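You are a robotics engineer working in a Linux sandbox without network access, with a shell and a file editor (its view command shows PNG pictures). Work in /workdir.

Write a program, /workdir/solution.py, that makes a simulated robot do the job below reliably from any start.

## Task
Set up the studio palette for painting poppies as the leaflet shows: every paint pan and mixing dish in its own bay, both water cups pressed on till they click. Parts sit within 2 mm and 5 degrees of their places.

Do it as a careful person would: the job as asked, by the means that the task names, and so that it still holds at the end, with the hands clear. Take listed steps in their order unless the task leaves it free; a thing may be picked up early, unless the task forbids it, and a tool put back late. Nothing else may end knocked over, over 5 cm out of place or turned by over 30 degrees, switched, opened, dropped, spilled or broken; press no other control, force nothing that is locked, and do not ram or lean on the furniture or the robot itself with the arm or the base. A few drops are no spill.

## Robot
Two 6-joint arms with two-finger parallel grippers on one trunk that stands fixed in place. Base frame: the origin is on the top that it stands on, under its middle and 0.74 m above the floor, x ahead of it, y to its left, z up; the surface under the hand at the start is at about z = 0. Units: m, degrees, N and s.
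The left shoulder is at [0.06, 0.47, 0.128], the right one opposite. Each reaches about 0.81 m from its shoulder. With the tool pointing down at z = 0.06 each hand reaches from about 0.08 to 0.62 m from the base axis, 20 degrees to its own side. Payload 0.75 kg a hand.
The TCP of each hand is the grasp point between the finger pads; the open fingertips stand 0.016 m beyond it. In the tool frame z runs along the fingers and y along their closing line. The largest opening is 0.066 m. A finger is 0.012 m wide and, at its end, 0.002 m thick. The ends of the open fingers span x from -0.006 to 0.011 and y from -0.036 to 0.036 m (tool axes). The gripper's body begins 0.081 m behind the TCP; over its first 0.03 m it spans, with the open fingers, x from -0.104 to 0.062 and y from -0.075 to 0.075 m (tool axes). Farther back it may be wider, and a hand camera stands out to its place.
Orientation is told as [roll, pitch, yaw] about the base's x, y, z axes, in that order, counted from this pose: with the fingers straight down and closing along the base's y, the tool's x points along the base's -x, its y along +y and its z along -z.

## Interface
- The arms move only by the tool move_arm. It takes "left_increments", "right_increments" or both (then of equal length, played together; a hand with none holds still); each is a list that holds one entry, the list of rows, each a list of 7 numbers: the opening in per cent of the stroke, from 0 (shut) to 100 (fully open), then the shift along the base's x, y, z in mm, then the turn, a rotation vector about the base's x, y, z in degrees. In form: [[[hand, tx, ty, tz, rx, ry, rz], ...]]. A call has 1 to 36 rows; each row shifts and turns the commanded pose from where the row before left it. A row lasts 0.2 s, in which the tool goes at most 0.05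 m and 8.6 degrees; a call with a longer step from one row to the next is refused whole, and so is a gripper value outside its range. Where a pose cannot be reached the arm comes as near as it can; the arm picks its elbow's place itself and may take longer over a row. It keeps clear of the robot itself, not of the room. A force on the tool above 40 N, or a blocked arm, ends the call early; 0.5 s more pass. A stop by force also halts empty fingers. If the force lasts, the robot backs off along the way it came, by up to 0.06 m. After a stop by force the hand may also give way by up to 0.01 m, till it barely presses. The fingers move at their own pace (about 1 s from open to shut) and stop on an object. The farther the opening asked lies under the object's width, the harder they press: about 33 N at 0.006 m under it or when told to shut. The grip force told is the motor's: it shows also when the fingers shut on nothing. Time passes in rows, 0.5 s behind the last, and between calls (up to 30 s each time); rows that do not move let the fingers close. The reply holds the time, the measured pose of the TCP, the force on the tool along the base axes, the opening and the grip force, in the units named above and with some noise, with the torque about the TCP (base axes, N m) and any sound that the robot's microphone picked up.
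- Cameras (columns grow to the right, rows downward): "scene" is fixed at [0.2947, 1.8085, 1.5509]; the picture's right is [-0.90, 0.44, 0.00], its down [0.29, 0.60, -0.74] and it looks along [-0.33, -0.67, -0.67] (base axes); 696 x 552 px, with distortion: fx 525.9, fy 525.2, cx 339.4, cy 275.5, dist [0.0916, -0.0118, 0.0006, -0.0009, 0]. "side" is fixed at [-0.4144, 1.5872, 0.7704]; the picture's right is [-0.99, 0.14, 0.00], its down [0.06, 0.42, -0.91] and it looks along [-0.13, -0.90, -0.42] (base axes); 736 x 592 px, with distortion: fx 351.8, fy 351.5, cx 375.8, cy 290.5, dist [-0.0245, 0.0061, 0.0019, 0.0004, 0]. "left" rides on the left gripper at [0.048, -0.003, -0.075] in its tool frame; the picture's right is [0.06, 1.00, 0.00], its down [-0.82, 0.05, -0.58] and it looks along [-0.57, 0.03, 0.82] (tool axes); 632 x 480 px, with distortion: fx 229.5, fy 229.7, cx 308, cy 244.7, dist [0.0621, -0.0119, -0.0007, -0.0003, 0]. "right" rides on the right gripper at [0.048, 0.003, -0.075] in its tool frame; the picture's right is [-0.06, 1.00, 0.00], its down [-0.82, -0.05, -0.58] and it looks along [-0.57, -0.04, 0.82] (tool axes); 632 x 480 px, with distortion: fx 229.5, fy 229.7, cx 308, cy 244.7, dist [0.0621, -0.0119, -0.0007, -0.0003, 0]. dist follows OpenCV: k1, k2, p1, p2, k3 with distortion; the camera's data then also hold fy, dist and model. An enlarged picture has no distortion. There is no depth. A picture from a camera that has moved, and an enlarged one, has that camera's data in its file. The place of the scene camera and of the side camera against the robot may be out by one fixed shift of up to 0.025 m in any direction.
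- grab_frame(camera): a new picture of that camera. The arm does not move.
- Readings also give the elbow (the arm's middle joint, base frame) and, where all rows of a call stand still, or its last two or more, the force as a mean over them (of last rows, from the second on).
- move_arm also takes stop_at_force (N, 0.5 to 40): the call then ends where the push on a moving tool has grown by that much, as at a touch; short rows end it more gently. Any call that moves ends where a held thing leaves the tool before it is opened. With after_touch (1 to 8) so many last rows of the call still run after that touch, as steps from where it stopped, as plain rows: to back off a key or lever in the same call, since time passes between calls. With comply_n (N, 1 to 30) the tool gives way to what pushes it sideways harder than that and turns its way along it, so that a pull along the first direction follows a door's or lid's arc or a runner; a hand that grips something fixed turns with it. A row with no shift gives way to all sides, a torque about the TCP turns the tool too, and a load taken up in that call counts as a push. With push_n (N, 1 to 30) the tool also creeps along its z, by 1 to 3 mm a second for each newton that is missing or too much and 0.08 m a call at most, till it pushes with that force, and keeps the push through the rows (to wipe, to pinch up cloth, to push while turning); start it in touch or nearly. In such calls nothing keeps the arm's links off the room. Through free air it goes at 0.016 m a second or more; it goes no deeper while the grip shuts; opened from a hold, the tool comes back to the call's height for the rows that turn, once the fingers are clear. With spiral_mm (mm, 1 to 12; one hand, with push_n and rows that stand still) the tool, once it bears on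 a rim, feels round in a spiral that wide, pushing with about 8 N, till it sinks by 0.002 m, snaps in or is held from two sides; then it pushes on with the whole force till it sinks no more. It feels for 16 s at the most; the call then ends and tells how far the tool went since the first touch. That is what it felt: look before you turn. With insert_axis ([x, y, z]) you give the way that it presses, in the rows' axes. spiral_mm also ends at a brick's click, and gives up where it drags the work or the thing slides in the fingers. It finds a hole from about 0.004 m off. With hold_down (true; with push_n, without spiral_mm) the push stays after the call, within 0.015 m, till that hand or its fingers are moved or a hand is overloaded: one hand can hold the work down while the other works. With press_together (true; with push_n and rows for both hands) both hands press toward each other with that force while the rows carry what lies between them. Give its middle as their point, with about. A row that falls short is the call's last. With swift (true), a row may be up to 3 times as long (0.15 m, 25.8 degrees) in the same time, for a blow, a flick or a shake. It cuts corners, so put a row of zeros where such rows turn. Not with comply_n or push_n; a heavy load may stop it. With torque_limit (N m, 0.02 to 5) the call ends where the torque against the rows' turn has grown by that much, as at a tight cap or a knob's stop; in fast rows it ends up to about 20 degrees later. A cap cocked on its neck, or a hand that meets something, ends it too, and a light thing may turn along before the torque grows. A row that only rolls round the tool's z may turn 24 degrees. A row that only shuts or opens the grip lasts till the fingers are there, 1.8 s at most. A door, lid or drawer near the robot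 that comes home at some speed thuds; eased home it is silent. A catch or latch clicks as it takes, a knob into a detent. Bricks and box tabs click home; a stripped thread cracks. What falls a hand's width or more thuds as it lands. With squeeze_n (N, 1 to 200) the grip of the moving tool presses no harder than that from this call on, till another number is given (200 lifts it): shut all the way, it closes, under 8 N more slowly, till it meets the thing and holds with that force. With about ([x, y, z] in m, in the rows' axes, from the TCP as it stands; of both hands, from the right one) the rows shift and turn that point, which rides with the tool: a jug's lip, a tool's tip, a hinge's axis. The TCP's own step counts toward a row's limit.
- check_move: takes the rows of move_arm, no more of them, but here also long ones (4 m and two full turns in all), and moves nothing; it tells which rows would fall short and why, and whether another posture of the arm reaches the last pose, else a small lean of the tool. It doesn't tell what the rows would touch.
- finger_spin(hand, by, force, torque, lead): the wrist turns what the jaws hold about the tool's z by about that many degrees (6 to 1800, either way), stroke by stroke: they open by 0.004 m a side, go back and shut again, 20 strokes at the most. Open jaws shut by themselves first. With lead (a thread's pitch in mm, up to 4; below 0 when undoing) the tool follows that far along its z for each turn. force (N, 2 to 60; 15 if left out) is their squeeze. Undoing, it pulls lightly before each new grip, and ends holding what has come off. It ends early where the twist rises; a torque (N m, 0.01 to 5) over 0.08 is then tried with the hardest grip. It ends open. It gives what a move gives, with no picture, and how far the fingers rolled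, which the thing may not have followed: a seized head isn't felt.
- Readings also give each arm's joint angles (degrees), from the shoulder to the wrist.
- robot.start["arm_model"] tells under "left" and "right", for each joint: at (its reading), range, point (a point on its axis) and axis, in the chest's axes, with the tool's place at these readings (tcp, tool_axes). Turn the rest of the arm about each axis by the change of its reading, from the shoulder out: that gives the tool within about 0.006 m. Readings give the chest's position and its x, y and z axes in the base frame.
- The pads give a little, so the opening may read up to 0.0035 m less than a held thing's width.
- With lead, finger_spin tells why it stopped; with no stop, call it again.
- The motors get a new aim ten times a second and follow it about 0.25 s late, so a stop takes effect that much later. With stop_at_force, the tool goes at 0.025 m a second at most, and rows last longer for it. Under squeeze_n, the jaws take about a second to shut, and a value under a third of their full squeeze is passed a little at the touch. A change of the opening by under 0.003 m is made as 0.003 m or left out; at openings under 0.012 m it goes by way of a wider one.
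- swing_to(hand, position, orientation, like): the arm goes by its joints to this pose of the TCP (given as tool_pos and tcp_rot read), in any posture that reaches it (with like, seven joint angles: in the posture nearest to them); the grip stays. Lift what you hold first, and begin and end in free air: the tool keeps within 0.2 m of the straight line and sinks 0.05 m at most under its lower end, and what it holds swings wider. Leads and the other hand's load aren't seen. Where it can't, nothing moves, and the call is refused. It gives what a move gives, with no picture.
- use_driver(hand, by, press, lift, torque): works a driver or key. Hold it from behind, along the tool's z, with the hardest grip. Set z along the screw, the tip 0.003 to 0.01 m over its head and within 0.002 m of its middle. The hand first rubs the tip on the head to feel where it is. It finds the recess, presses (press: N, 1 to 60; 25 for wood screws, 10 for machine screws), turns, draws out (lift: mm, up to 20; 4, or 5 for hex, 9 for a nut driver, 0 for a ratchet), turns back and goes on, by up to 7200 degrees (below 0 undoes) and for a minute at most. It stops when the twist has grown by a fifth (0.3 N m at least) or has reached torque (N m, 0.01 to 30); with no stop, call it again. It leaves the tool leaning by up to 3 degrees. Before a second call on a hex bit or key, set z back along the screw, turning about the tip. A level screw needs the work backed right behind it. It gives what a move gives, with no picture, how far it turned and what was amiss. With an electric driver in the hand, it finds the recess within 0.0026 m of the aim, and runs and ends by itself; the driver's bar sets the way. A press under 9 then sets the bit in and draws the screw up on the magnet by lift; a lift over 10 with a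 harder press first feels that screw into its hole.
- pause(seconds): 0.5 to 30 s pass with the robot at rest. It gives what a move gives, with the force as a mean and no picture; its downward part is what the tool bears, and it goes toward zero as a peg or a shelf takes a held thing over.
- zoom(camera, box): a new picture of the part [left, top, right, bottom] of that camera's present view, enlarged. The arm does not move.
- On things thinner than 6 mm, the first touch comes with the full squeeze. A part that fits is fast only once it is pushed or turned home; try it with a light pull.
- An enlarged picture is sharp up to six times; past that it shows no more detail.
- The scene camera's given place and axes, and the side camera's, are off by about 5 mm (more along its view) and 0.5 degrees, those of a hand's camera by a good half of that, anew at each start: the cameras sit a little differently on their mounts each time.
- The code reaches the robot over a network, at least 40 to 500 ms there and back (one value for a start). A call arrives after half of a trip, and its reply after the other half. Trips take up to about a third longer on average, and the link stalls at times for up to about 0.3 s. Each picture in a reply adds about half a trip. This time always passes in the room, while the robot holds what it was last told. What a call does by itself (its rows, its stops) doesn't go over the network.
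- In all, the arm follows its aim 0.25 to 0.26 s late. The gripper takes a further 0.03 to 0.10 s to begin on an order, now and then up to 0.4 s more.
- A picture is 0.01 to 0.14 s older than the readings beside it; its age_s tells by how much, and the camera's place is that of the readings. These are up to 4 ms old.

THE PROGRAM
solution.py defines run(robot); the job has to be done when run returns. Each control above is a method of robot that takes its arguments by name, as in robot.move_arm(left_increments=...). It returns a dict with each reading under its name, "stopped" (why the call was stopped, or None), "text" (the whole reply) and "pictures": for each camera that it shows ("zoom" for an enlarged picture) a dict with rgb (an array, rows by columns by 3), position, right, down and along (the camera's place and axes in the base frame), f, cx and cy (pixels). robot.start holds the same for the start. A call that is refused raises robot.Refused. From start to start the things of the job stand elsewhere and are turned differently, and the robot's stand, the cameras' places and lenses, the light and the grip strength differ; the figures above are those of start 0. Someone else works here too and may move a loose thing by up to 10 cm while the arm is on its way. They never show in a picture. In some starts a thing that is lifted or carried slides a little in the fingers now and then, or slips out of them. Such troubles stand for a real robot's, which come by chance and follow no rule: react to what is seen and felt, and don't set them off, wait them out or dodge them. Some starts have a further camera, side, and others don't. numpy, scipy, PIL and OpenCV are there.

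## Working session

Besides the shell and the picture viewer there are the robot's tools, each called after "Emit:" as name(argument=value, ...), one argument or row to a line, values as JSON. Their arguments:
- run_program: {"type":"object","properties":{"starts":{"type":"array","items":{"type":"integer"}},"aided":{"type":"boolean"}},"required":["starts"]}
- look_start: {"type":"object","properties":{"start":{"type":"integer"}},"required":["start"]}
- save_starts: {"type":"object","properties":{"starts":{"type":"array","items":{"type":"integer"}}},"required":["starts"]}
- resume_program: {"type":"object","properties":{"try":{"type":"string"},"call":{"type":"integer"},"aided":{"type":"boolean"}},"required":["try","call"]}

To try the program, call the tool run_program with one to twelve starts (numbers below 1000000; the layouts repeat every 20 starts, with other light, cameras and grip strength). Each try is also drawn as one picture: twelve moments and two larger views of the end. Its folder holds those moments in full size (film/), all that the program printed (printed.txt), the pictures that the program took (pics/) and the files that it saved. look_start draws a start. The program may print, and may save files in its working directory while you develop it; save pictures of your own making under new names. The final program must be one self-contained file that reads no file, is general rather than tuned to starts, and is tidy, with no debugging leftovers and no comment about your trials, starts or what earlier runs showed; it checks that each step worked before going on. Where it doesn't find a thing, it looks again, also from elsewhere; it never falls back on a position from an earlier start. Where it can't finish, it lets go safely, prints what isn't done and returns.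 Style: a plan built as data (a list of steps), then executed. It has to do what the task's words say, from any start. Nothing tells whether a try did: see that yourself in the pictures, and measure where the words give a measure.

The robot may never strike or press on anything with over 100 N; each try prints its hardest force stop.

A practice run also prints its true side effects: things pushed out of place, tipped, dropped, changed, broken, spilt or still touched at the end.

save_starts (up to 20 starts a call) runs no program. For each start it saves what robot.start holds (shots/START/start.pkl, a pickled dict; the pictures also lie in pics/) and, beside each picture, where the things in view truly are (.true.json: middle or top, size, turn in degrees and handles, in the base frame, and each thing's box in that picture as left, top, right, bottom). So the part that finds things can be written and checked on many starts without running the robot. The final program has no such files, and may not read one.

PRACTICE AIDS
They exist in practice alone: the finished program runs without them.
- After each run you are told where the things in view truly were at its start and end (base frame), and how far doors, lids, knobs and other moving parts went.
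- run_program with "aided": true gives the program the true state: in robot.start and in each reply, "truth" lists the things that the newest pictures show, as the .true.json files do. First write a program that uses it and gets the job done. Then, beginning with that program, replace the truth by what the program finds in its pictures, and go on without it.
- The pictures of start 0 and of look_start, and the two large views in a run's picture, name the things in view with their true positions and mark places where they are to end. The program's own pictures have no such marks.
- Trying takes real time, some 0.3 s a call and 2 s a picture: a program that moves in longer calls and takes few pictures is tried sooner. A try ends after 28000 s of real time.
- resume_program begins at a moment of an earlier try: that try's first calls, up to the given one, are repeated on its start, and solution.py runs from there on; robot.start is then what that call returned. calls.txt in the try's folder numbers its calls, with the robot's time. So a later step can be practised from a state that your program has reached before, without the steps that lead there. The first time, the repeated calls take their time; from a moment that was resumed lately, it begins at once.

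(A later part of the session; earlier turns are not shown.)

```bash
cd /workdir; cat dev/p5_chart.py dev/p6_plan.py
```

```text
# ---------------------------------------------------------------- the table from above

CELL = 2 * MM
CORNER, CELLS = np.array([-0.04, -0.8]), (801, 421)
GROUND = np.dstack([np.indices(CELLS)[::-1].transpose(1, 2, 0) * CELL + CORNER, np.zeros(CELLS)])
MIDDLE = shift(*GROUND[CELLS[0] // 2, CELLS[1] // 2])
LEAFLET_SIZE, LEAFLET_LEAN = (0.195, 0.42, 0.27), 27 * DEG
TALL = 1.0


def cells_of(points):
    column, row = np.moveaxis(np.round((points[..., :2] - CORNER) / CELL).astype(int), -1, 0)
    return row.clip(0, CELLS[0] - 1), column.clip(0, CELLS[1] - 1)


def area(pose, corners, margin=0.0):
    """The cells under a level shape."""
    mask = np.zeros(CELLS, np.uint8)
    cv2.fillConvexPoly(mask, np.round((apply(pose, corners)[:, :2] - CORNER) / CELL * 16).astype(np.int32), 1, shift=4)
    return widened(mask, margin) > 0


def widened(image, margin):
    return cv2.dilate(image, cv2.getStructuringElement(cv2.MORPH_ELLIPSE, (2 * round(margin / CELL) + 1,) * 2))


def palette_area(palette, margin=0.0):
    return area(palette, np.array([[1, 1, 0], [1, -1, 0], [-1, -1, 0], [-1, 1, 0]]) * [*PALETTE_SIZE, 0] / 2, margin)


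def robot_heights():
    """The arms' feet with their plates, and the pole between them."""
    heights = np.zeros(CELLS, np.float32)
    for foot, steps in ((SHOULDER["left"], ((0.115, 0.012), (0.075, 0.2))), (SHOULDER["right"], ((0.115, 0.012), (0.075, 0.2))),
                        (np.zeros(3), ((0.06, 0.03), (0.03, TALL)))):
        for radius, height in steps:
            heights[np.linalg.norm((GROUND - foot)[..., :2], axis=2) < radius] = height
    return heights


def median(layers):
    """Over the first axis, leaving out what is not a number. Sorts the layers."""
    layers.sort(0)
    count = np.isfinite(layers).sum(0)[None]
    return sum(np.take_along_axis(layers, np.maximum(k, 0), 0)[0] for k in ((count - 1) // 2, count // 2)) / 2


def table_tint(views):
    """The hue that one camera gives to the bare table."""
    flats = [view.flatten(view.colour, shift(0.3, 0), (0.2, 0.45), 8 * MM) for view in views]
    return np.median(np.concatenate([hue(flat[valid]) for flat, valid in flats]), 0)


def against_table(view):
    """The picture's colours, counted from that of the bare table."""
    flat, valid = view.flatten(view.colour, shift(*view.pose[:2, 3]), (0.3, 0.3), 8 * MM)
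    colours = flat[valid] - view.tint
    bare = np.argsort(np.linalg.norm(hue(colours), axis=1))[:1 + len(colours) // 3]
    return (view.colour - view.tint - np.median(colours[bare])).astype(np.float32)


class Chart:
    """Several views laid over each other on a level plane at that height."""

    def __init__(self, views, height):
        layers = np.empty((len(views), *CELLS, 3), np.float32)
        for layer, view in zip(layers, views):
            flat, valid = view.flatten(against_table(view), MIDDLE @ shift(z=height), MIDDLE[:2, 3] - CORNER, CELL)
            valid &= np.linalg.norm(GROUND[..., :2] - view.pose[:2, 3], axis=2) < 1.2 * view.pose[2, 3]
            layer[:] = np.where(valid[..., None], flat, np.nan)
        colour = median(layers)
        self.valid = np.isfinite(colour[..., 0])
        self.colour = np.nan_to_num(colour).astype(np.float32)
        self.light = self.colour.mean(2)
        self.vivid = np.linalg.norm(hue(self.colour), axis=2)

    def mean(self, pose, size):
        """The colour of a rectangle."""
        grid = np.stack([*np.meshgrid(*(np.linspace(-s / 2, s / 2, 9) for s in size)), np.zeros((9, 9))], -1)
        return self.colour[cells_of(apply(pose, grid))].mean((0, 1))

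    def find(self, image, outline, turns, keep, where):
        border = outline.cells(CELL)
        found = matches(np.pad(image, border, "edge"), np.pad(self.valid & where, border), outline, CELL, turns, keep)
        return [(score, MIDDLE @ pose) for score, pose in found]


def spaced(found, gap, taken=()):
    """Of finds in the order of their merit, those that keep that gap from all better ones and from the taken."""
    kept = []
    for score, pose in found:
        if all(apart(pose, other) > gap for other in [*taken, *(pose for _, pose in kept)]):
            kept.append((score, pose))
    return kept


def paired(parts, poses, costs, limit):
    """Give each part the pose that suits it, at the least cost for all."""
    costs = np.minimum(np.reshape(costs, (len(parts), len(poses))), limit)
    return {parts[i]: poses[k] for i, k in zip(*linear_sum_assignment(costs)) if costs[i, k] < limit}


def find_cups(chart, cups, where, palette):
    blue = np.exp(-(np.linalg.norm(hue(chart.colour - cups[0].colour), axis=2) / 0.2) ** 2) * (chart.light < -0.4)
    blue = cv2.GaussianBlur((blue * where).astype(np.float32), (0, 0), 6)
    peaks = np.argwhere((blue == ndimage.maximum_filter(blue, 15)) & (blue > 0.4))
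    poses = [shift(*GROUND[tuple(peak)]) for peak in peaks]
    known = [cup.seat(palette) if cup.pose is None else cup.pose for cup in cups]
    return paired(cups, poses, [[apart(last, pose) ** 2 for pose in poses] for last in known], 2.0)


def find_pans(chart, pans, where, palette):
    found = chart.find(0.7 * chart.light - chart.vivid, rectangle((0.0235, 0.0335), 0, CELL, CELL),
                       np.arange(0, 180, 6) * DEG, 60, where)
    found = [(score, pose) for score, pose in spaced(found, 0.02) if score > 0.4]
    colours = [chart.mean(pose, (0.012, 0.02)) for _, pose in found]
    costs = [[colour_gap(colour, pan.colour) + 1 - score for colour, (score, _) in zip(colours, found)] for pan in pans]
    return paired(pans, [pose for _, pose in found], costs, 0.85)


def colour_gap(seen, paint):
    """How unlike a paint a colour is; the paint may shine, which makes it paler."""
    shining = np.log(np.exp(paint) + np.linspace(-0.02, 0.3, 17)[:, None])
    return np.min(np.linalg.norm(hue(seen - shining), axis=1) + 0.4 * np.abs((seen - shining).mean(1)))


def find_dishes(chart, dishes, where, palette):
    rim = rectangle((0.0746, 0.0486), 0, CELL, 4 * MM) + rectangle((0.0834, 0.0574), 0, CELL, 4 * MM, outward=-1)
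    found = spaced(chart.find(chart.light, rim, np.arange(0, 180, 3) * DEG, 20, where), 0.05)
    result = {}
    for dish in dishes:
        def cost(score, pose):
            stains = np.array([chart.mean(pose @ shift(x), (0.014, 0.02)) for x in (-0.024, 0, 0.024)])
            return 2 * np.linalg.norm(hue(stains) - dish.colour) + 0.6 - score

        choices = [(cost(score, pose @ level(0, 0, turn)), pose @ level(0, 0, turn))
                   for score, pose in found for turn in (0, math.pi)]
        least, pose = min(choices, key=lambda choice: choice[0], default=(math.inf, None))
        if least < 0.5:
            result[dish] = pose
    return result


def find_parts(chart, parts, where, palette):
    """The poses of those parts that the chart shows within where."""
    found = {}
    for kind, finder in ((Cup, find_cups), (Pan, find_pans), (Dish, find_dishes)):
        wanted = [part for part in parts if isinstance(part, kind)]
        found.update(finder(chart, wanted, where, palette) if wanted else {})
        for part, pose in found.items():
            where = where & ~area(pose, part.footprint(), 4 * MM * (kind is Cup))
    return found


def find_walls(chart):
    """Heights: tall from where the table ends, at the back and at both sides."""
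    heights, other = np.zeros(CELLS, np.float32), chart.colour[..., 0] - chart.colour[..., 2] > 0.07
    ahead = (GROUND[..., 0] > 0.2) & chart.valid
    for along, axis in ((GROUND[..., 0], 0), (GROUND[..., 1], 1), (-GROUND[..., 1], 1)):
        share = (other & ahead).sum(axis) / np.maximum(ahead.sum(axis), 50)
        lines = along.mean(axis)
        ends = lines[(share > 0.85) & (lines > 0.5)]
        heights[along > ends.min(initial=math.inf) - 6 * MM] = TALL
    return heights


def find_leaflets(chart, where):
    """Heights: the slopes of the leaflets that stand on the table."""
    paper = 0.15 * (np.clip((chart.colour[..., 0] - chart.colour[..., 2]) / 0.08, 0, 1) + np.clip(chart.light / 0.2, -1, 1))
    foot = rectangle((0.06, LEAFLET_SIZE[1]), 0, CELL, CELL, (0.03, 0), outward=-1)
    found = chart.find(paper, foot.only(foot.normals[:, 0] > -0.5), np.arange(-15, 15.1, 0.75) * DEG, 12, where)
    heights = np.zeros(CELLS, np.float32)
    for score, pose in spaced(found, LEAFLET_SIZE[1]):
        x, y, _ = np.moveaxis(apply(inverse(pose), GROUND) + [CELL, 0, 0], -1, 0)
        under = (x > 0) & (x < LEAFLET_SIZE[0]) & (np.abs(y) < LEAFLET_SIZE[1] / 2 + CELL) & (score > 0.36)
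        heights[under] = np.minimum(x[under] / math.tan(LEAFLET_LEAN), LEAFLET_SIZE[2]) + MM
    return heights


def find_clutter(views, chart, where):
    """Heights: how far up the other things reach, which is where nearly all views see the same strong colour."""
    def striking(colour):
        return (np.linalg.norm(hue(colour), axis=-1) > 0.15) | (colour.mean(-1) < -0.9)

    feet = ndimage.binary_opening(striking(chart.colour) & where, np.ones((4, 4)))
    near = (widened(feet.astype(np.uint8), 0.016) > 0) & where
    levels, cells = np.arange(0.012, 0.25, 0.004), np.argwhere(near)
    images, heights = [against_table(view) for view in views], np.zeros(CELLS, np.float32)
    for first in range(0, len(cells), 500):
        batch = tuple(cells[first:first + 500].T)
        pixels = [view.pixels(GROUND[batch][:, None] + levels[:, None] * [0, 0, 1]) for view in views]
        colours = np.array([np.where(view.shows(spots)[..., None], sample(image, spots), np.nan)
                            for view, image, spots in zip(views, images, pixels)])
        usual, seen = median(colours.copy()), np.isfinite(colours[..., 0]).sum(0)
        agreed = (striking(colours) & (np.linalg.norm(hue(colours - usual), axis=-1) < 0.25)).sum(0)
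        heights[batch] = np.where((seen >= 4) & (agreed >= 0.85 * seen), levels + 0.006, 0).max(1)
    return np.maximum(widened(heights, CELL), feet * np.float32(0.012))


# ---------------------------------------------------------------- room to move

JOINT_LIMITS = np.array([[-150, -60, 36, -115, 10, -165], [150, 68, 150, 115, 121, 165]]) * DEG
LONGEST_SPAN = 0.585
TILTS = (-35, -24, -12, 0, 10, 18, 24, 30, 35)
FINGER_GAP, CARRY, HOVER = 5 * MM, 0.03, 0.055
REGRIP = 3.0


class Relief:
    """The heights of all that stands on the table."""

    RINGS = np.array([0, 2, 4, 6, 10, 14, 20, 30, 44, 60]) * MM

    def __init__(self, heights):
        self.heights = heights
        self.layers = np.dstack([widened(heights, ring) for ring in self.RINGS])

    def gaps(self, points):
        """How far each point is from the nearest thing, as far as the widest ring tells."""
        above = points[:, 2:] - self.layers[cells_of(points)]
        return np.maximum(above, np.r_[0, self.RINGS[:-1]]).min(1).clip(max=self.RINGS[-1])


def block(xs, ys, zs):
    """Points on the edges and faces of a box, given in millimetres."""
    steps = [np.linspace(low, high, 2 + (high - low) // 22) for low, high in (xs, ys, zs)]
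    return np.array(list(itertools.product(*steps))) * MM


HAND_BODY = np.r_[block((-19, 17), (-75, 75), (-96, -75)), block((-27, 25), (-75, 75), (-104, -102)),
                  block((38, 59), (-10, 10), (-92, -68)), block((-110, -55), (-21, 21), (-135, -86))]


@functools.cache
def hand_shape(opening):
    """Points on the hand in its tool frame, and how much room each of them needs."""
    fingers = [(0.003 + across * min(0.005 + 0.33 * back, 0.028),
                side * (opening / 2 + outer * min(0.002 + 0.47 * back, 0.03)), 0.016 - back)
               for back in np.array([0, 4, 8, 14, 22, 32, 45, 60, 75]) * MM
               for across, side, outer in itertools.product((-1, 0, 1), (-1, 1), (0, 1))]
    points = np.r_[fingers, HAND_BODY]
    return points, np.clip(1.5 * MM + 0.07 * (0.016 - points[:, 2]), 0, 6 * MM)


def link_gap(side, q, relief):
    """The room left round the forearm and the elbow."""
    elbow, wrist, tool = skeleton(side, q)
    corner = SHOULDER[side] + rz(q[0]) @ ry(q[1]) @ [0, 0, UPPER_ARM[2]]
    shares = np.linspace(0, 1, 8)[:, None]
    points = np.r_[wrist + shares[:4] * 0.18 * tool[:3, 2], wrist + shares * (elbow - wrist), [corner]]
    return relief.gaps(points).min() - 0.034


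def within_limits(q):
    return bool(np.all((q > JOINT_LIMITS[0]) & (q < JOINT_LIMITS[1])))


def strain(arm, pose, relief, opening):
    """How awkward a pose is for the arm: stretched, or close to things. Infinite where it cannot be taken."""
    q = arm.solve(pose)
    if not within_limits(q):
        return math.inf
    points, needs = hand_shape(opening)
    crowding = needs / np.maximum(relief.gaps(apply(pose, points)), 1e-6)
    tips, body = crowding[needs < 3 * MM].max(), crowding[needs >= 3 * MM].max()
    links = 6 * MM / max(link_gap(arm.side, q + arm.errors, relief), 1e-6)
    if max(tips, body, links) > 1:
        return math.inf
    stretched, straight = max(0, (55 * DEG - q[2]) / (15 * DEG)), max(0, (30 * DEG - q[4]) / (20 * DEG))
    return stretched ** 2 + straight ** 2 + 2 * tips ** 2 + 5 * max(body, links) ** 2


def raised(arm, pose, height, pull=0.0):
    """The pose lifted by height, and drawn toward the shoulder by pull or as far as the arm's length asks."""
    wrist = apply(pose, [0, 0, -WRIST_TO_TCP]) + [0, 0, height] - SHOULDER[arm.side]
    out = math.hypot(wrist[0], wrist[1])
    pull = max(pull, out - math.sqrt(max(LONGEST_SPAN ** 2 - wrist[2] ** 2, 0.01)))
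    return shift(*(-pull * wrist[:2] / out), height) @ pose


def heading(tool):
    """The way that the hand's camera looks, across the table."""
    return math.atan2(-tool[0, 1], tool[1, 1])


def arc(side, a, b):
    """Poses from a (left out) to b on which the wrist swings round the shoulder and the hand stays upright."""
    def polar(pose):
        x, y, z = apply(pose, [0, 0, -WRIST_TO_TCP]) - SHOULDER[side]
        bearing = math.atan2(y, x)
        yaw = bearing + wrap(heading(pose) - bearing)
        return np.r_[math.hypot(x, y), bearing, z, yaw, to_vector(frame(rz(-yaw) @ pose[:3, :3] @ DOWN))[3:]]

    start, way = polar(a), polar(b) - polar(a)
    length = np.linalg.norm(way[:3] * [1, start[0] + max(way[0], 0), 1])
    count = max(1, math.ceil(length / 0.025), math.ceil(np.linalg.norm(way[3:]) / (7 * DEG)))
    poses = []
    for k in range(1, count + 1):
        out, bearing, z, yaw, *lean = start + way * k / count
        axes = rz(yaw) @ Rotation.from_rotvec(lean).as_matrix() @ DOWN
        poses.append(frame(axes, SHOULDER[side] + rz(bearing) @ [out, 0, z] + WRIST_TO_TCP * axes[:, 2]))
    return poses


def route(arm, start, end, relief, opening, load=np.empty((0, 3))):
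    """The lowest way between two poses that leaves room round the arm and the points of its load."""
    points = np.r_[hand_shape(opening)[0], load]

    def room(pose):
        q = arm.solve(pose)
        if np.any(q < JOINT_LIMITS[0] - 6 * DEG) or np.any(q > JOINT_LIMITS[1] + 4 * DEG):
            return -1
        return min(relief.gaps(apply(pose, points)).min(), link_gap(arm.side, q + arm.errors, relief))

    def stop(pose, height, pull, upright):
        pose = frame(facing(heading(pose)), pose[:3, 3]) if upright else pose
        return raised(arm, pose, max(0, height - pose[2, 3]), pull)

    ways, wanted = [], min(0.013, room(start), room(end))
    for rise, upright, pull in itertools.product((0, 0.02, 0.04, 0.07, 0.11, 0.16, 0.22), (False, True), (0, 0.06, -0.08)):
        height = min(start[2, 3], end[2, 3]) + rise
        stops = [start, stop(start, height, pull, upright), stop(end, height, pull, upright), end]
        poses = [pose for a, b in zip(stops, stops[1:]) for pose in arc(arm.side, a, b)]
        ways.append((min(map(room, poses)), poses))
        if ways[-1][0] >= max(wanted - MM, 4 * MM):
            return poses
    least, poses = max(ways, key=lambda way: way[0])
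    if least < min(wanted - MM, 4 * MM):
        raise Trouble("there is no free way for the arm")
    return poses


class Grip:
    """One way for an arm to hold a part: turned against it, and tilted about the line between the fingers."""

    def __init__(self, arm, part, turn, tilt, along=0.0, roll=0.0):
        self.arm, self.turn, self.tilt, self.plain = arm, turn, tilt, along == roll == 0
        self.width = part.size[0] if turn == 90 else part.size[1]
        self.opening = min(STROKE, self.width + 2 * FINGER_GAP)
        axes = rz(turn * DEG) @ rx(roll * DEG) @ facing(0, tilt * DEG)
        tips = rz(turn * DEG) @ [along * part.size[0], 0, part.tip + 0.005 * abs(math.sin(tilt * DEG))]
        self.tool = frame(axes, tips - axes @ [0.003, 0, 0.016])

    def effort(self, pose, relief, opening):
        """For taking the part up at that pose, or for setting it down."""
        total = 0.8 * (self.tilt / 35) ** 2 + (0 if self.plain else 1)
        for height, weight in ((0, 1), (CARRY / 2, 0.1), (HOVER, 0.1)):
            if total < math.inf:
                total += weight * strain(self.arm, self.over(pose, height), relief, opening)
        return total

    def over(self, pose, height):
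        """The tool's pose that far above the part."""
        tool = pose @ shift(z=height) @ self.tool
        return raised(self.arm, tool, 0) if height > CARRY else tool


def efforts(part, pose, grips, relief, gap=FINGER_GAP):
    """For each grip: the least effort at that pose, and how the part is then thought to be turned."""
    return {grip: min(((grip.effort(alike, relief, min(grip.opening, grip.width + 2 * gap)), alike)
                       for alike in part.alike(pose)), key=lambda option: option[0]) for grip in grips}


def bare_spots(part, relief):
    """Poses on the bare table where the part could wait, first those that both arms reach well."""
    free = cv2.distanceTransform((relief.heights == 0).astype(np.uint8), cv2.DIST_L2, 5)[::5, ::5] * CELL
    points = GROUND[::5, ::5]
    reach = np.array([np.linalg.norm(points - shoulder, axis=2) for shoulder in SHOULDER.values()])
    fit = (free > part.radius + 0.016) & (points[..., 0] > 0.1) & (reach.min(0) > 0.25)
    merit = (np.minimum(free, 0.07) - reach.max(0))[fit]
    best = [(0, shift(*point)) for point in points[fit][np.argsort(-merit)[:500]]]
    return [spot @ level(0, 0, turn * DEG) for _, spot in spaced(best, 0.055)[:10] for turn in range(0, part.period, 30)]


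def onward(part, seat, grips, relief, spots):
    """For each grip: the least effort left till the part is seated, and where to set it down next."""
    best = dict.fromkeys(grips, (math.inf, None))
    best.update(efforts(part, seat, [grip for grip in grips if grip.plain], relief, 3 * MM))
    stops = [efforts(part, spot, grips, relief) for spot in spots]
    for stop in 2 * stops:
        rest = REGRIP + min(stop[grip][0] + best[grip][0] for grip in grips)
        best.update({grip: (stop[grip][0] + rest, stop[grip][1]) for grip in grips
                     if stop[grip][0] + rest < best[grip][0]})
    return best


def choose_grip(part, seat, arms, relief):
    """The grip to take the part with, and the pose that it is thought to have: straight to its seat if that is easy."""
    grips = [Grip(arm, part, *way) for arm in arms for way in itertools.product(part.turns, TILTS)]
    for attempt in ("direct", "by way of the table", "with an odd grip"):
        if attempt == "with an odd grip":
            odd = [Grip(arm, part, *way) for arm in arms
                   for way in itertools.product(part.turns, TILTS, (0, 0.22, -0.22), (0, 6, -6))]
            here = efforts(part, part.pose, [grip for grip in odd if not grip.plain], relief)
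            grips += sorted(here, key=lambda grip: here[grip][0])[:12]
        here = efforts(part, part.pose, grips, relief)
        rest = onward(part, seat, grips, relief, [] if attempt == "direct" else bare_spots(part, relief))
        best = min(grips, key=lambda grip: here[grip][0] + rest[grip][0])
        if here[best][0] + rest[best][0] < REGRIP + (2 if attempt == "direct" else 6):
            break
    if here[best][0] + rest[best][0] == math.inf:
        raise Trouble(f"no hand can take the {part.name} to its place")
    return best, here[best][1], grips
```

```bash
cd /workdir; cat dev/p7_job.py dev/p8_run.py
```

```text
# ---------------------------------------------------------------- a part in a hand

RIM = PALETTE_TOP - BAY_FLOOR
PEG_MISSES = np.array([(0, 0), (1, 0), (-1, 0), (0, 1), (0, -1), (1, 1), (-1, -1), (1, -1), (-1, 1)]) * 1.5 * MM


class Hold:
    """A part in a hand: inside is the part's pose in the tool frame."""

    def __init__(self, part, grip, grips):
        self.part, self.grip, self.grips, self.arm, self.setbacks = part, grip, grips, grip.arm, 0
        self.width = self.arm.width
        if not -4.5 * MM < self.width - grip.width < 2 * MM:
            raise Trouble(f"the fingers did not close on the {part.name}")
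        self.inside = inverse(self.arm.pose) @ part.pose
        view = self.look()
        fit = part.find(view, part.pose)
        if fit.share < 0.45:
            raise Trouble(f"the {part.name} is not seen between the fingers")
        self.inside = self.seen = inverse(view.tool) @ fit.pose
        self.seen = inverse(view.tool) @ self.sighted(view, 0).pose

    @property
    def pose(self):
        return self.arm.pose @ self.inside

    @property
    def lost(self):
        return self.arm.width < 0.5 * self.width

    def tool(self, pose):
        return pose @ inverse(self.inside)

    def bring(self, *poses, **options):
        self.arm.line(*map(self.tool, poses), **options)

    def poise(self, pose, across):
        """Come to rest at that pose, in free air."""
        self.bring(pose, step=0.008)
        self.arm.settle(self.tool(pose), across, 1.5 * MM, 8)

    def off(self, pose):
        """Where the part is, counted from that pose."""
        return (inverse(pose) @ self.pose)[:3, 3]

    def look(self):
        return self.arm.look_at(self.part.top(self.pose), self.part.radius + 0.012)

    def sighted(self, view, turn):
        """Fit the part as it can slide between flat pads: along them, and turning on them by about turn."""
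        start, closing = view.tool @ self.seen, rz(self.grip.turn * DEG)[:, 1] ** 2 > 0.5
        slack = np.r_[np.where(closing, 0.3 * MM, 3 * MM), np.where(closing, turn / 3 + 0.01 * DEG, 0.2 * DEG)]
        guesses = [shift(z=-drop * MM) @ start @ from_vector(np.r_[0, 0, 0, closing * angle])
                   for drop in (0, 3, 7) for angle in sorted({0, turn, -turn}, key=abs)]
        return self.part.fit([view], guesses, slack, [3 * MM, 2 * MM, MM, 0.5 * MM])

    def check(self):
        """See whether the part has slid in the fingers."""
        view = self.look()
        straight, turned = self.sighted(view, 0), self.sighted(view, 12 * DEG)
        fit = turned if turned.share > straight.share + 0.2 else straight
        if fit.share < 0.45:
            raise Trouble(f"the {self.part.name} is not seen between the fingers")
        slide = inverse(view.tool @ self.seen) @ fit.pose
        if np.linalg.norm(slide[:3, 3]) > 1.2 * MM or fit is turned:
            self.inside, self.seen = self.inside @ slide, self.seen @ slide

    def set_down(self, pose):
        """Lower the part onto the table. Tells whether it got as low as it should."""
        self.poise(shift(z=8 * MM) @ pose, 3 * MM)
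        self.bring(pose, step=0.003)
        return self.arm.settle(self.tool(pose), 8 * MM, 2 * MM, 1)

    def ease_in(self, seat, relief):
        """Dip one corner into the bay, slide it against the bay's corner, and let the rest of the part follow."""
        part = self.part

        def at(corner, ahead, height, lean=1.0):
            slopes = lean * part.dip * np.array(corner) / part.size[:2]
            return seat @ frame(ry(slopes[0]) @ rx(-slopes[1]), (*(ahead * np.array(corner)), height))

        corners = sorted(itertools.product((1, -1), (1, -1)), key=lambda corner: strain(
            self.arm, self.tool(at(corner, -MM, RIM)), relief, self.grip.width))
        for corner in corners[:2]:
            self.poise(at(corner, -3 * MM, RIM + part.dip + 3.5 * MM), 1.3 * MM)
            self.bring(at(corner, -3 * MM, 4 * MM), step=0.003, touching=True)
            for ahead, lean in ((1.5 * MM, 1), (2.5 * MM, 0.6), (4 * MM, 0.6)):
                height = self.off(seat)[2]
                if height > RIM + part.dip:
                    break
                self.bring(at(corner, ahead, height - 0.3 * MM, lean), at(corner, ahead, 1.5 * MM, 0.6),
                           step=0.002, touching=True)
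                if self.off(seat)[2] < RIM - 1.3 * MM:
                    ahead = np.clip(self.off(seat)[:2] * corner - 0.3 * MM, -2 * MM, 2 * MM)
                    for depth in (0.5 * MM, 2 * MM):
                        self.bring(at(corner, ahead, -depth, 0), step=0.008, touching=True)
                        if self.off(seat)[2] < 1.5 * MM:
                            return
            self.bring(shift(z=RIM + 7 * MM - self.off(seat)[2]) @ self.pose, step=0.005, touching=True)
        raise Trouble(f"the {part.name} does not go into its bay")

    def press_on(self, seat):
        """Lower a cup over its peg, and press harder and harder till it clicks."""
        arm = self.arm
        for aside in PEG_MISSES:
            aim = seat @ shift(*aside)
            self.poise(shift(z=10 * MM) @ aim, 0.8 * MM)
            arm.sounds.clear()
            self.bring(aim, step=0.003, touching=True)
            if self.off(seat)[2] < 3.5 * MM:
                break
        else:
            raise Trouble(f"the {self.part.name} does not find its peg")
        joints = arm.joints
        for load in (10, 15, 20, 25, 30, 35):
            if "snap" not in arm.sounds:
                arm.follow([joints], rest=3, touching=True, load=load)
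        clicked = "snap" in arm.sounds
        arm.follow([arm.joints], touching=True)
        if not clicked:
            raise Trouble(f"the {self.part.name} does not click")


# ---------------------------------------------------------------- the job

PARKED = (0.33, 0.44, 0, 0)
LOOKOUTS = [(0.36, 0.15, 0, 0), (0.47, 0.2, 0, 15), (0.46, 0.4, 0, 15), (0.34, 0.44, -90, -12),
            (0.34, 0.27, -90, 0), (0.32, 0.1, -90, 0), (0.17, 0.2, 0, -5), (0.28, 0.44, 0, -12)]
STANCES = [(0.16, 0, 0.40, 0, 0), (0.12, 8, 0.36, 55, 15), (0.10, -8, 0.36, -55, -15), (0.27, 0, 0.36, -35, 10),
           (0.27, -12, 0.34, 35, -15), (0.08, 0, 0.34, 100, 0), (0.2, -20, 0.40, -90, 0)]


def lookout(arm, x, y, yaw, tilt):
    """A pose high over the table, given for the left arm and mirrored for the right."""
    sign = np.sign(SHOULDER[arm.side][1])
    return frame(facing(sign * yaw * DEG, tilt * DEG), (x, sign * y, 0.3))


def stance(arm, palette, back, swing, height, yaw, aside):
    """A pose that shows the palette, with the wrist that far short of it, swung aside and at that height."""
    shoulder = SHOULDER[arm.side]
    way, sign = palette[:3, 3] - shoulder, np.sign(shoulder[1])
    bearing = math.atan2(way[1], way[0])
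    out = np.clip(math.hypot(way[0], way[1]) - back, 0.25, math.sqrt(0.575 ** 2 - (height - shoulder[2]) ** 2))
    wrist = shoulder + rz(bearing - sign * swing * DEG) @ [out, 0, height - shoulder[2]]
    return aimed(wrist, palette[:3, 3], bearing + sign * yaw * DEG, sign * aside * DEG, arm.camera)


def flat(pose, z=0.0):
    return level(pose[0, 3], pose[1, 3], yaw_of(pose), z)


class Job:
    def __init__(self, robot):
        self.arms = [Arm(robot, side) for side in ("right", "left")]
        self.parts, self.palette, self.fixed = leaflet_parts(), None, robot_heights()
        self.busy, self.hold, self.troubled = None, None, False

    # ---- moving

    def relief(self, without=None):
        heights = np.maximum(self.fixed, palette_area(self.palette) * np.float32(PALETTE_TOP))
        for part in self.parts:
            if isinstance(part, Cup):
                heights[area(part.seat(self.palette), circle(PEG_RADIUS, 0, 8).points)] = PEG_TOP
        for part in self.parts:
            if part is not without and part.pose is not None:
                heights = np.maximum(heights, area(part.pose, part.footprint()) * np.float32(part.top(part.pose)[2]))
        return Relief(heights)

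    def travel(self, arm, pose):
        """Move a hand, with what it holds, after the other one has made room."""
        if self.busy not in (None, arm):
            self.travel(self.busy, lookout(self.busy, *PARKED))
        self.busy, part, load = arm, None, np.empty((0, 3))
        if self.hold:
            part, load = self.hold.part, apply(self.hold.inside, self.hold.part.footprint())
        way = route(arm, arm.pose, pose, self.relief(part), round(max(arm.width, arm.opening), 3), load)
        arm.follow([arm.solve(step) for step in way])

    def rise(self, height):
        """Draw the busy hand straight up till its tool point is at least that high."""
        arm = self.busy
        if arm and arm.pose[2, 3] < height - 5 * MM:
            missing = height - arm.pose[2, 3]
            arm.line(shift(z=min(missing, CARRY)) @ arm.pose, raised(arm, arm.pose, missing), step=0.012)

    def recover(self):
        """After a trouble: get the hand into free air, and let go unless it holds its part well."""
        arm, hold = self.busy, self.hold
        if hold and hold.lost:
            hold.part.pose, self.hold = flat(hold.pose), None
        if self.hold:
            hold.setbacks += 1
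            self.rise(arm.pose[2, 3] + CARRY + hold.part.floor - hold.pose[2, 3])
        elif arm:
            if arm.opening == 0:
                arm.fingers(arm.width + 2 * FINGER_GAP)
            self.rise(0.09)
        self.troubled = False

    def clear_hands(self):
        if self.hold:
            self.deliver()
        if self.busy:
            self.travel(self.busy, lookout(self.busy, *PARKED))

    # ---- finding things

    def get_bearings(self):
        """Find the palette, and learn from several looks at it where each hand and its camera truly are."""
        self.busy, views = None, {arm: [] for arm in self.arms}
        for arm in self.arms:
            arm.swing(lookout(arm, *PARKED))
        first, second = (self.learn(arm, views[arm]) for arm in self.arms)
        gap = to_vector(inverse(first) @ second)
        if apart(first, second) > 0.04 or abs(gap[5]) > 6 * DEG:
            raise Trouble("the arms disagree about the palette")
        self.palette = flat(first @ from_vector(gap / 2))
        for arm, palette in zip(self.arms, (first, second)):
            arm.base, arm.tint = self.palette @ inverse(palette) @ arm.base, table_tint(views[arm])
        self.chart([arm.place(view) for arm in self.arms for view in views[arm]])

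    def learn(self, arm, views):
        """Calibrate one arm and take its share of the looks at the table. Gives the palette's pose as it sees it."""
        palette, sights = None, []
        for place in LOOKOUTS:
            arm.sweep(lookout(arm, *place))
            views.append(arm.look())
            if palette is None:
                fit = find_palette(views[-1], self.parts, shift(0.35), (0.25, 0.38), np.arange(0, 360, 4) * DEG)
                if fit.share > 0.8 and fit.count > 250:
                    palette, _ = arm.calibrate([(views[-1].joints, inverse(views[-1].pose) @ fit.pose)], flat(fit.pose))
        if palette is None:
            raise Trouble("the palette is not in sight")
        for place in STANCES:
            arm.sweep(stance(arm, palette, *place))
            view = arm.look()
            views.append(view)
            fit = find_palette(view, self.parts, palette, (0.05, 0.05), np.arange(-12, 13, 3) * DEG)
            if fit.share > 0.85 and fit.count > 250:
                sights.append((view.joints, inverse(view.pose) @ fit.pose))
                palette, misfits = arm.calibrate(sights, palette)
        arm.sweep(lookout(arm, *PARKED))
        if len(sights) < 5 or misfits.max() > 8:
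            raise Trouble("the looks at the palette do not agree")
        return palette

    def chart(self, views):
        """Find the walls, the leaflets, the parts and whatever else stands on the table."""
        table, own = Chart(views, 0), robot_heights()
        beside = ~palette_area(self.palette, 4 * MM) & (own == 0)
        room = np.maximum.reduce([own, find_walls(table), find_leaflets(table, beside)])
        self.fixed = room
        self.find_parts(views, self.parts)
        where = beside & (widened(room, 0.01) == 0)
        for part in self.parts:
            if part.pose is not None:
                where &= ~area(part.pose, part.footprint(), 0.012)
        clutter = find_clutter(views, table, where)
        self.fixed = np.maximum(room, clutter)
        tall = GROUND[(clutter > 0.08) & (np.abs(GROUND[..., 1]) < 0.55)]
        if len(tall):
            views = views + self.look_round(tall[np.argmin(np.abs(tall[:, 1]))] + [0, 0.04, 0.05], 0.13, 0.33, 6)
            self.fixed = np.maximum(room, find_clutter(views, Chart(views, 0), where))

    def look_round(self, point, radius, height, count):
        """Pictures of a point from a ring of places above it."""
        views, relief, looks = [], self.relief(), []
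        for bearing in np.arange(count) * 2 * math.pi / count:
            eye = rz(bearing) @ [radius, 0, height] + point * [1, 1, 0]
            options = [(arm, raised(arm, eyeing(eye, point, yaw * DEG, arm.camera), 0))
                       for arm in self.arms for yaw in range(0, 360, 20)]
            costs = [strain(arm, pose, relief, STROKE) + abs(arm.solve(pose)[5]) / 2
                     + 30 * np.linalg.norm((pose @ arm.camera)[:3, 3] - eye) + (arm is not self.busy) / 2
                     for arm, pose in options]
            if min(costs) < 6:
                looks.append(options[np.argmin(costs)])
        for arm, pose in sorted(looks, key=lambda look: look[0] is not self.busy):
            arm.opening = STROKE
            self.travel(arm, pose)
            views.append(arm.look())
        return views

    def find_parts(self, views, parts):
        """Note where these views show these parts on the table."""
        where = ~palette_area(self.palette, 2 * MM) & (self.fixed < 0.05) & (robot_heights() == 0)
        for part, pose in find_parts(Chart(views, 0.016), parts, where, self.palette).items():
            part.pose, part.sure = pose, True

    def search(self, part):
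        """Look for a part, first round the place where it was last known, then over the whole table."""
        loose = [other for other in self.parts if not other.seated]
        if part.pose is not None:
            views = self.look_round(part.pose[:3, 3], 0.08, 0.3, 5)
            if views:
                self.find_parts(views, [other for other in loose if other.pose is None or apart(other.pose, part.pose) < 0.3])
        if not part.sure:
            views, part.pose = [], None
            for arm, place in itertools.product(self.arms, LOOKOUTS):
                arm.opening = STROKE
                self.travel(arm, lookout(arm, *place))
                views.append(arm.look())
            self.find_parts(views, loose)
        if not part.sure:
            raise Trouble(f"the {part.name} is not in sight")

    def watch_palette(self):
        """Measure anew where the palette is, from higher up if it has been moved. Gives how far it has moved."""
        arm, before = self.busy, self.palette
        for climb in (0, 0.05, 0.08):
            self.rise(arm.pose[2, 3] + climb)
            view, near = arm.look().without([self.hold.part.corners(self.hold.pose)] if self.hold else []), before
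            if climb:
                near = flat(find_palette(view, self.parts, before, (0.13, 0.13), np.arange(-48, 49, 3) * DEG).pose)
            fit = track(palette_sights(view, self.parts, near), near, LYING, [4 * MM, 3 * MM, 2 * MM, MM, 0.6 * MM])
            if fit.share > 0.6 and fit.count > 60:
                break
        else:
            raise Trouble("the palette is not in sight")
        self.palette = flat(fit.pose)
        for part in self.parts:
            if part.seated:
                part.pose = part.seat(self.palette)
        return apart(before, self.palette) + (climb > 0)

    # ---- handling a part

    def seat(self, part):
        """Bring a part to its place on the palette, by way of the table where one grip cannot do it."""
        for _ in range(6):
            if not self.hold:
                if not part.sure:
                    self.search(part)
                self.take(part)
            if self.deliver():
                return self.inspect(part)
        raise Trouble(f"the {part.name} keeps coming back to the table")

    def take(self, part):
        grip, pose, grips = choose_grip(part, part.seat(self.palette), self.arms, self.relief(part))
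        arm = grip.arm
        arm.opening = grip.opening
        self.travel(arm, grip.over(pose, HOVER))
        fit = part.find(arm.look_at(part.top(pose), part.radius + 0.025), pose)
        part.sure = False
        if fit.share < 0.6:
            raise Trouble(f"the {part.name} is not where it was")
        part.pose = fit.pose
        above, tool = grip.over(part.pose, part.size[2] - part.tip + 6 * MM), grip.over(part.pose, 0)
        arm.line(above, step=0.012)
        arm.settle(above, 1.5 * MM, 3 * MM)
        arm.line(tool, step=0.005)
        if not arm.settle(tool, 2.5 * MM, 1.3 * MM, 3) and not arm.settle(tool, 3.5 * MM, 2 * MM, 1):
            raise Trouble(f"the fingers did not get down beside the {part.name}")
        arm.fingers(0, squeeze_n=part.squeeze)
        self.hold = Hold(part, grip, grips)
        arm.line(grip.over(part.pose, CARRY), step=0.01, rest=1)

    def deliver(self):
        """Carry the held part to its seat, or else to a bare spot on the table. Tells whether it is in its seat."""
        hold = self.hold
        part, seat, relief = hold.part, hold.part.seat(self.palette), self.relief(hold.part)
        effort, pose = onward(part, seat, [hold.grip], relief, [])[hold.grip]
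        if effort > REGRIP:
            effort, pose = onward(part, seat, hold.grips, relief, bare_spots(part, relief))[hold.grip]
        if effort == math.inf or hold.setbacks > 1:
            effort, pose = min((efforts(part, spot, [hold.grip], relief)[hold.grip] for spot in bare_spots(part, relief)),
                               key=lambda option: option[0], default=(math.inf, None))
        if effort == math.inf:
            raise Trouble(f"there is no place to take the {part.name} to")
        self.travel(hold.arm, hold.tool(shift(z=CARRY) @ pose))
        if hold.setbacks < 3:
            hold.check()
        if pose[2, 3] == 0:
            self.release(0, hold.set_down(pose))
            return False
        pose = inverse(self.palette) @ pose
        if self.watch_palette() > 8 * MM:
            return False
        if isinstance(part, Cup):
            hold.press_on(self.palette @ pose)
        else:
            hold.ease_in(self.palette @ pose, relief)
        self.release(part.floor)
        return True

    def release(self, floor, sure=True):
        """Open the fingers a little and draw them up."""
        hold, arm = self.hold, self.hold.arm
        hold.part.pose, hold.part.sure, self.hold = flat(hold.pose, floor), sure, None
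        arm.fingers(hold.grip.width + 6 * MM)
        self.rise(arm.pose[2, 3] + HOVER)

    def inspect(self, part):
        """See that the part lies in its place."""
        self.watch_palette()
        seat = part.seat(self.palette)
        fit = part.find(self.busy.look_at(part.top(seat), part.radius + 0.02), seat)
        if fit.share < 0.6 or apart(fit.pose, seat) > 1.8 * MM:
            part.sure = False
            raise Trouble(f"the {part.name} does not lie in its place")
        part.seated, part.on_palette = True, inverse(self.palette) @ fit.pose


TRIES = 6


def carry_out(job, step, *arguments):
    """Do one step, getting over troubles on the way. Tells whether it is done."""
    for _ in range(TRIES):
        try:
            if job.troubled:
                job.recover()
            step(*arguments)
            return True
        except Trouble as trouble:
            job.troubled = True
            print("Trouble:", trouble)
    return False


def run(robot):
    job = Job(robot)
    plan = [("find the palette and its parts", job.get_bearings),
            *((f"put the {part.name} in its place", job.seat, part) for part in job.parts)]
    for done, (_, *step) in enumerate(plan):
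        if not carry_out(job, *step):
            print("Not done:", "; ".join(title for title, *_ in plan[done:]))
            break
    carry_out(job, job.clear_hands)
```

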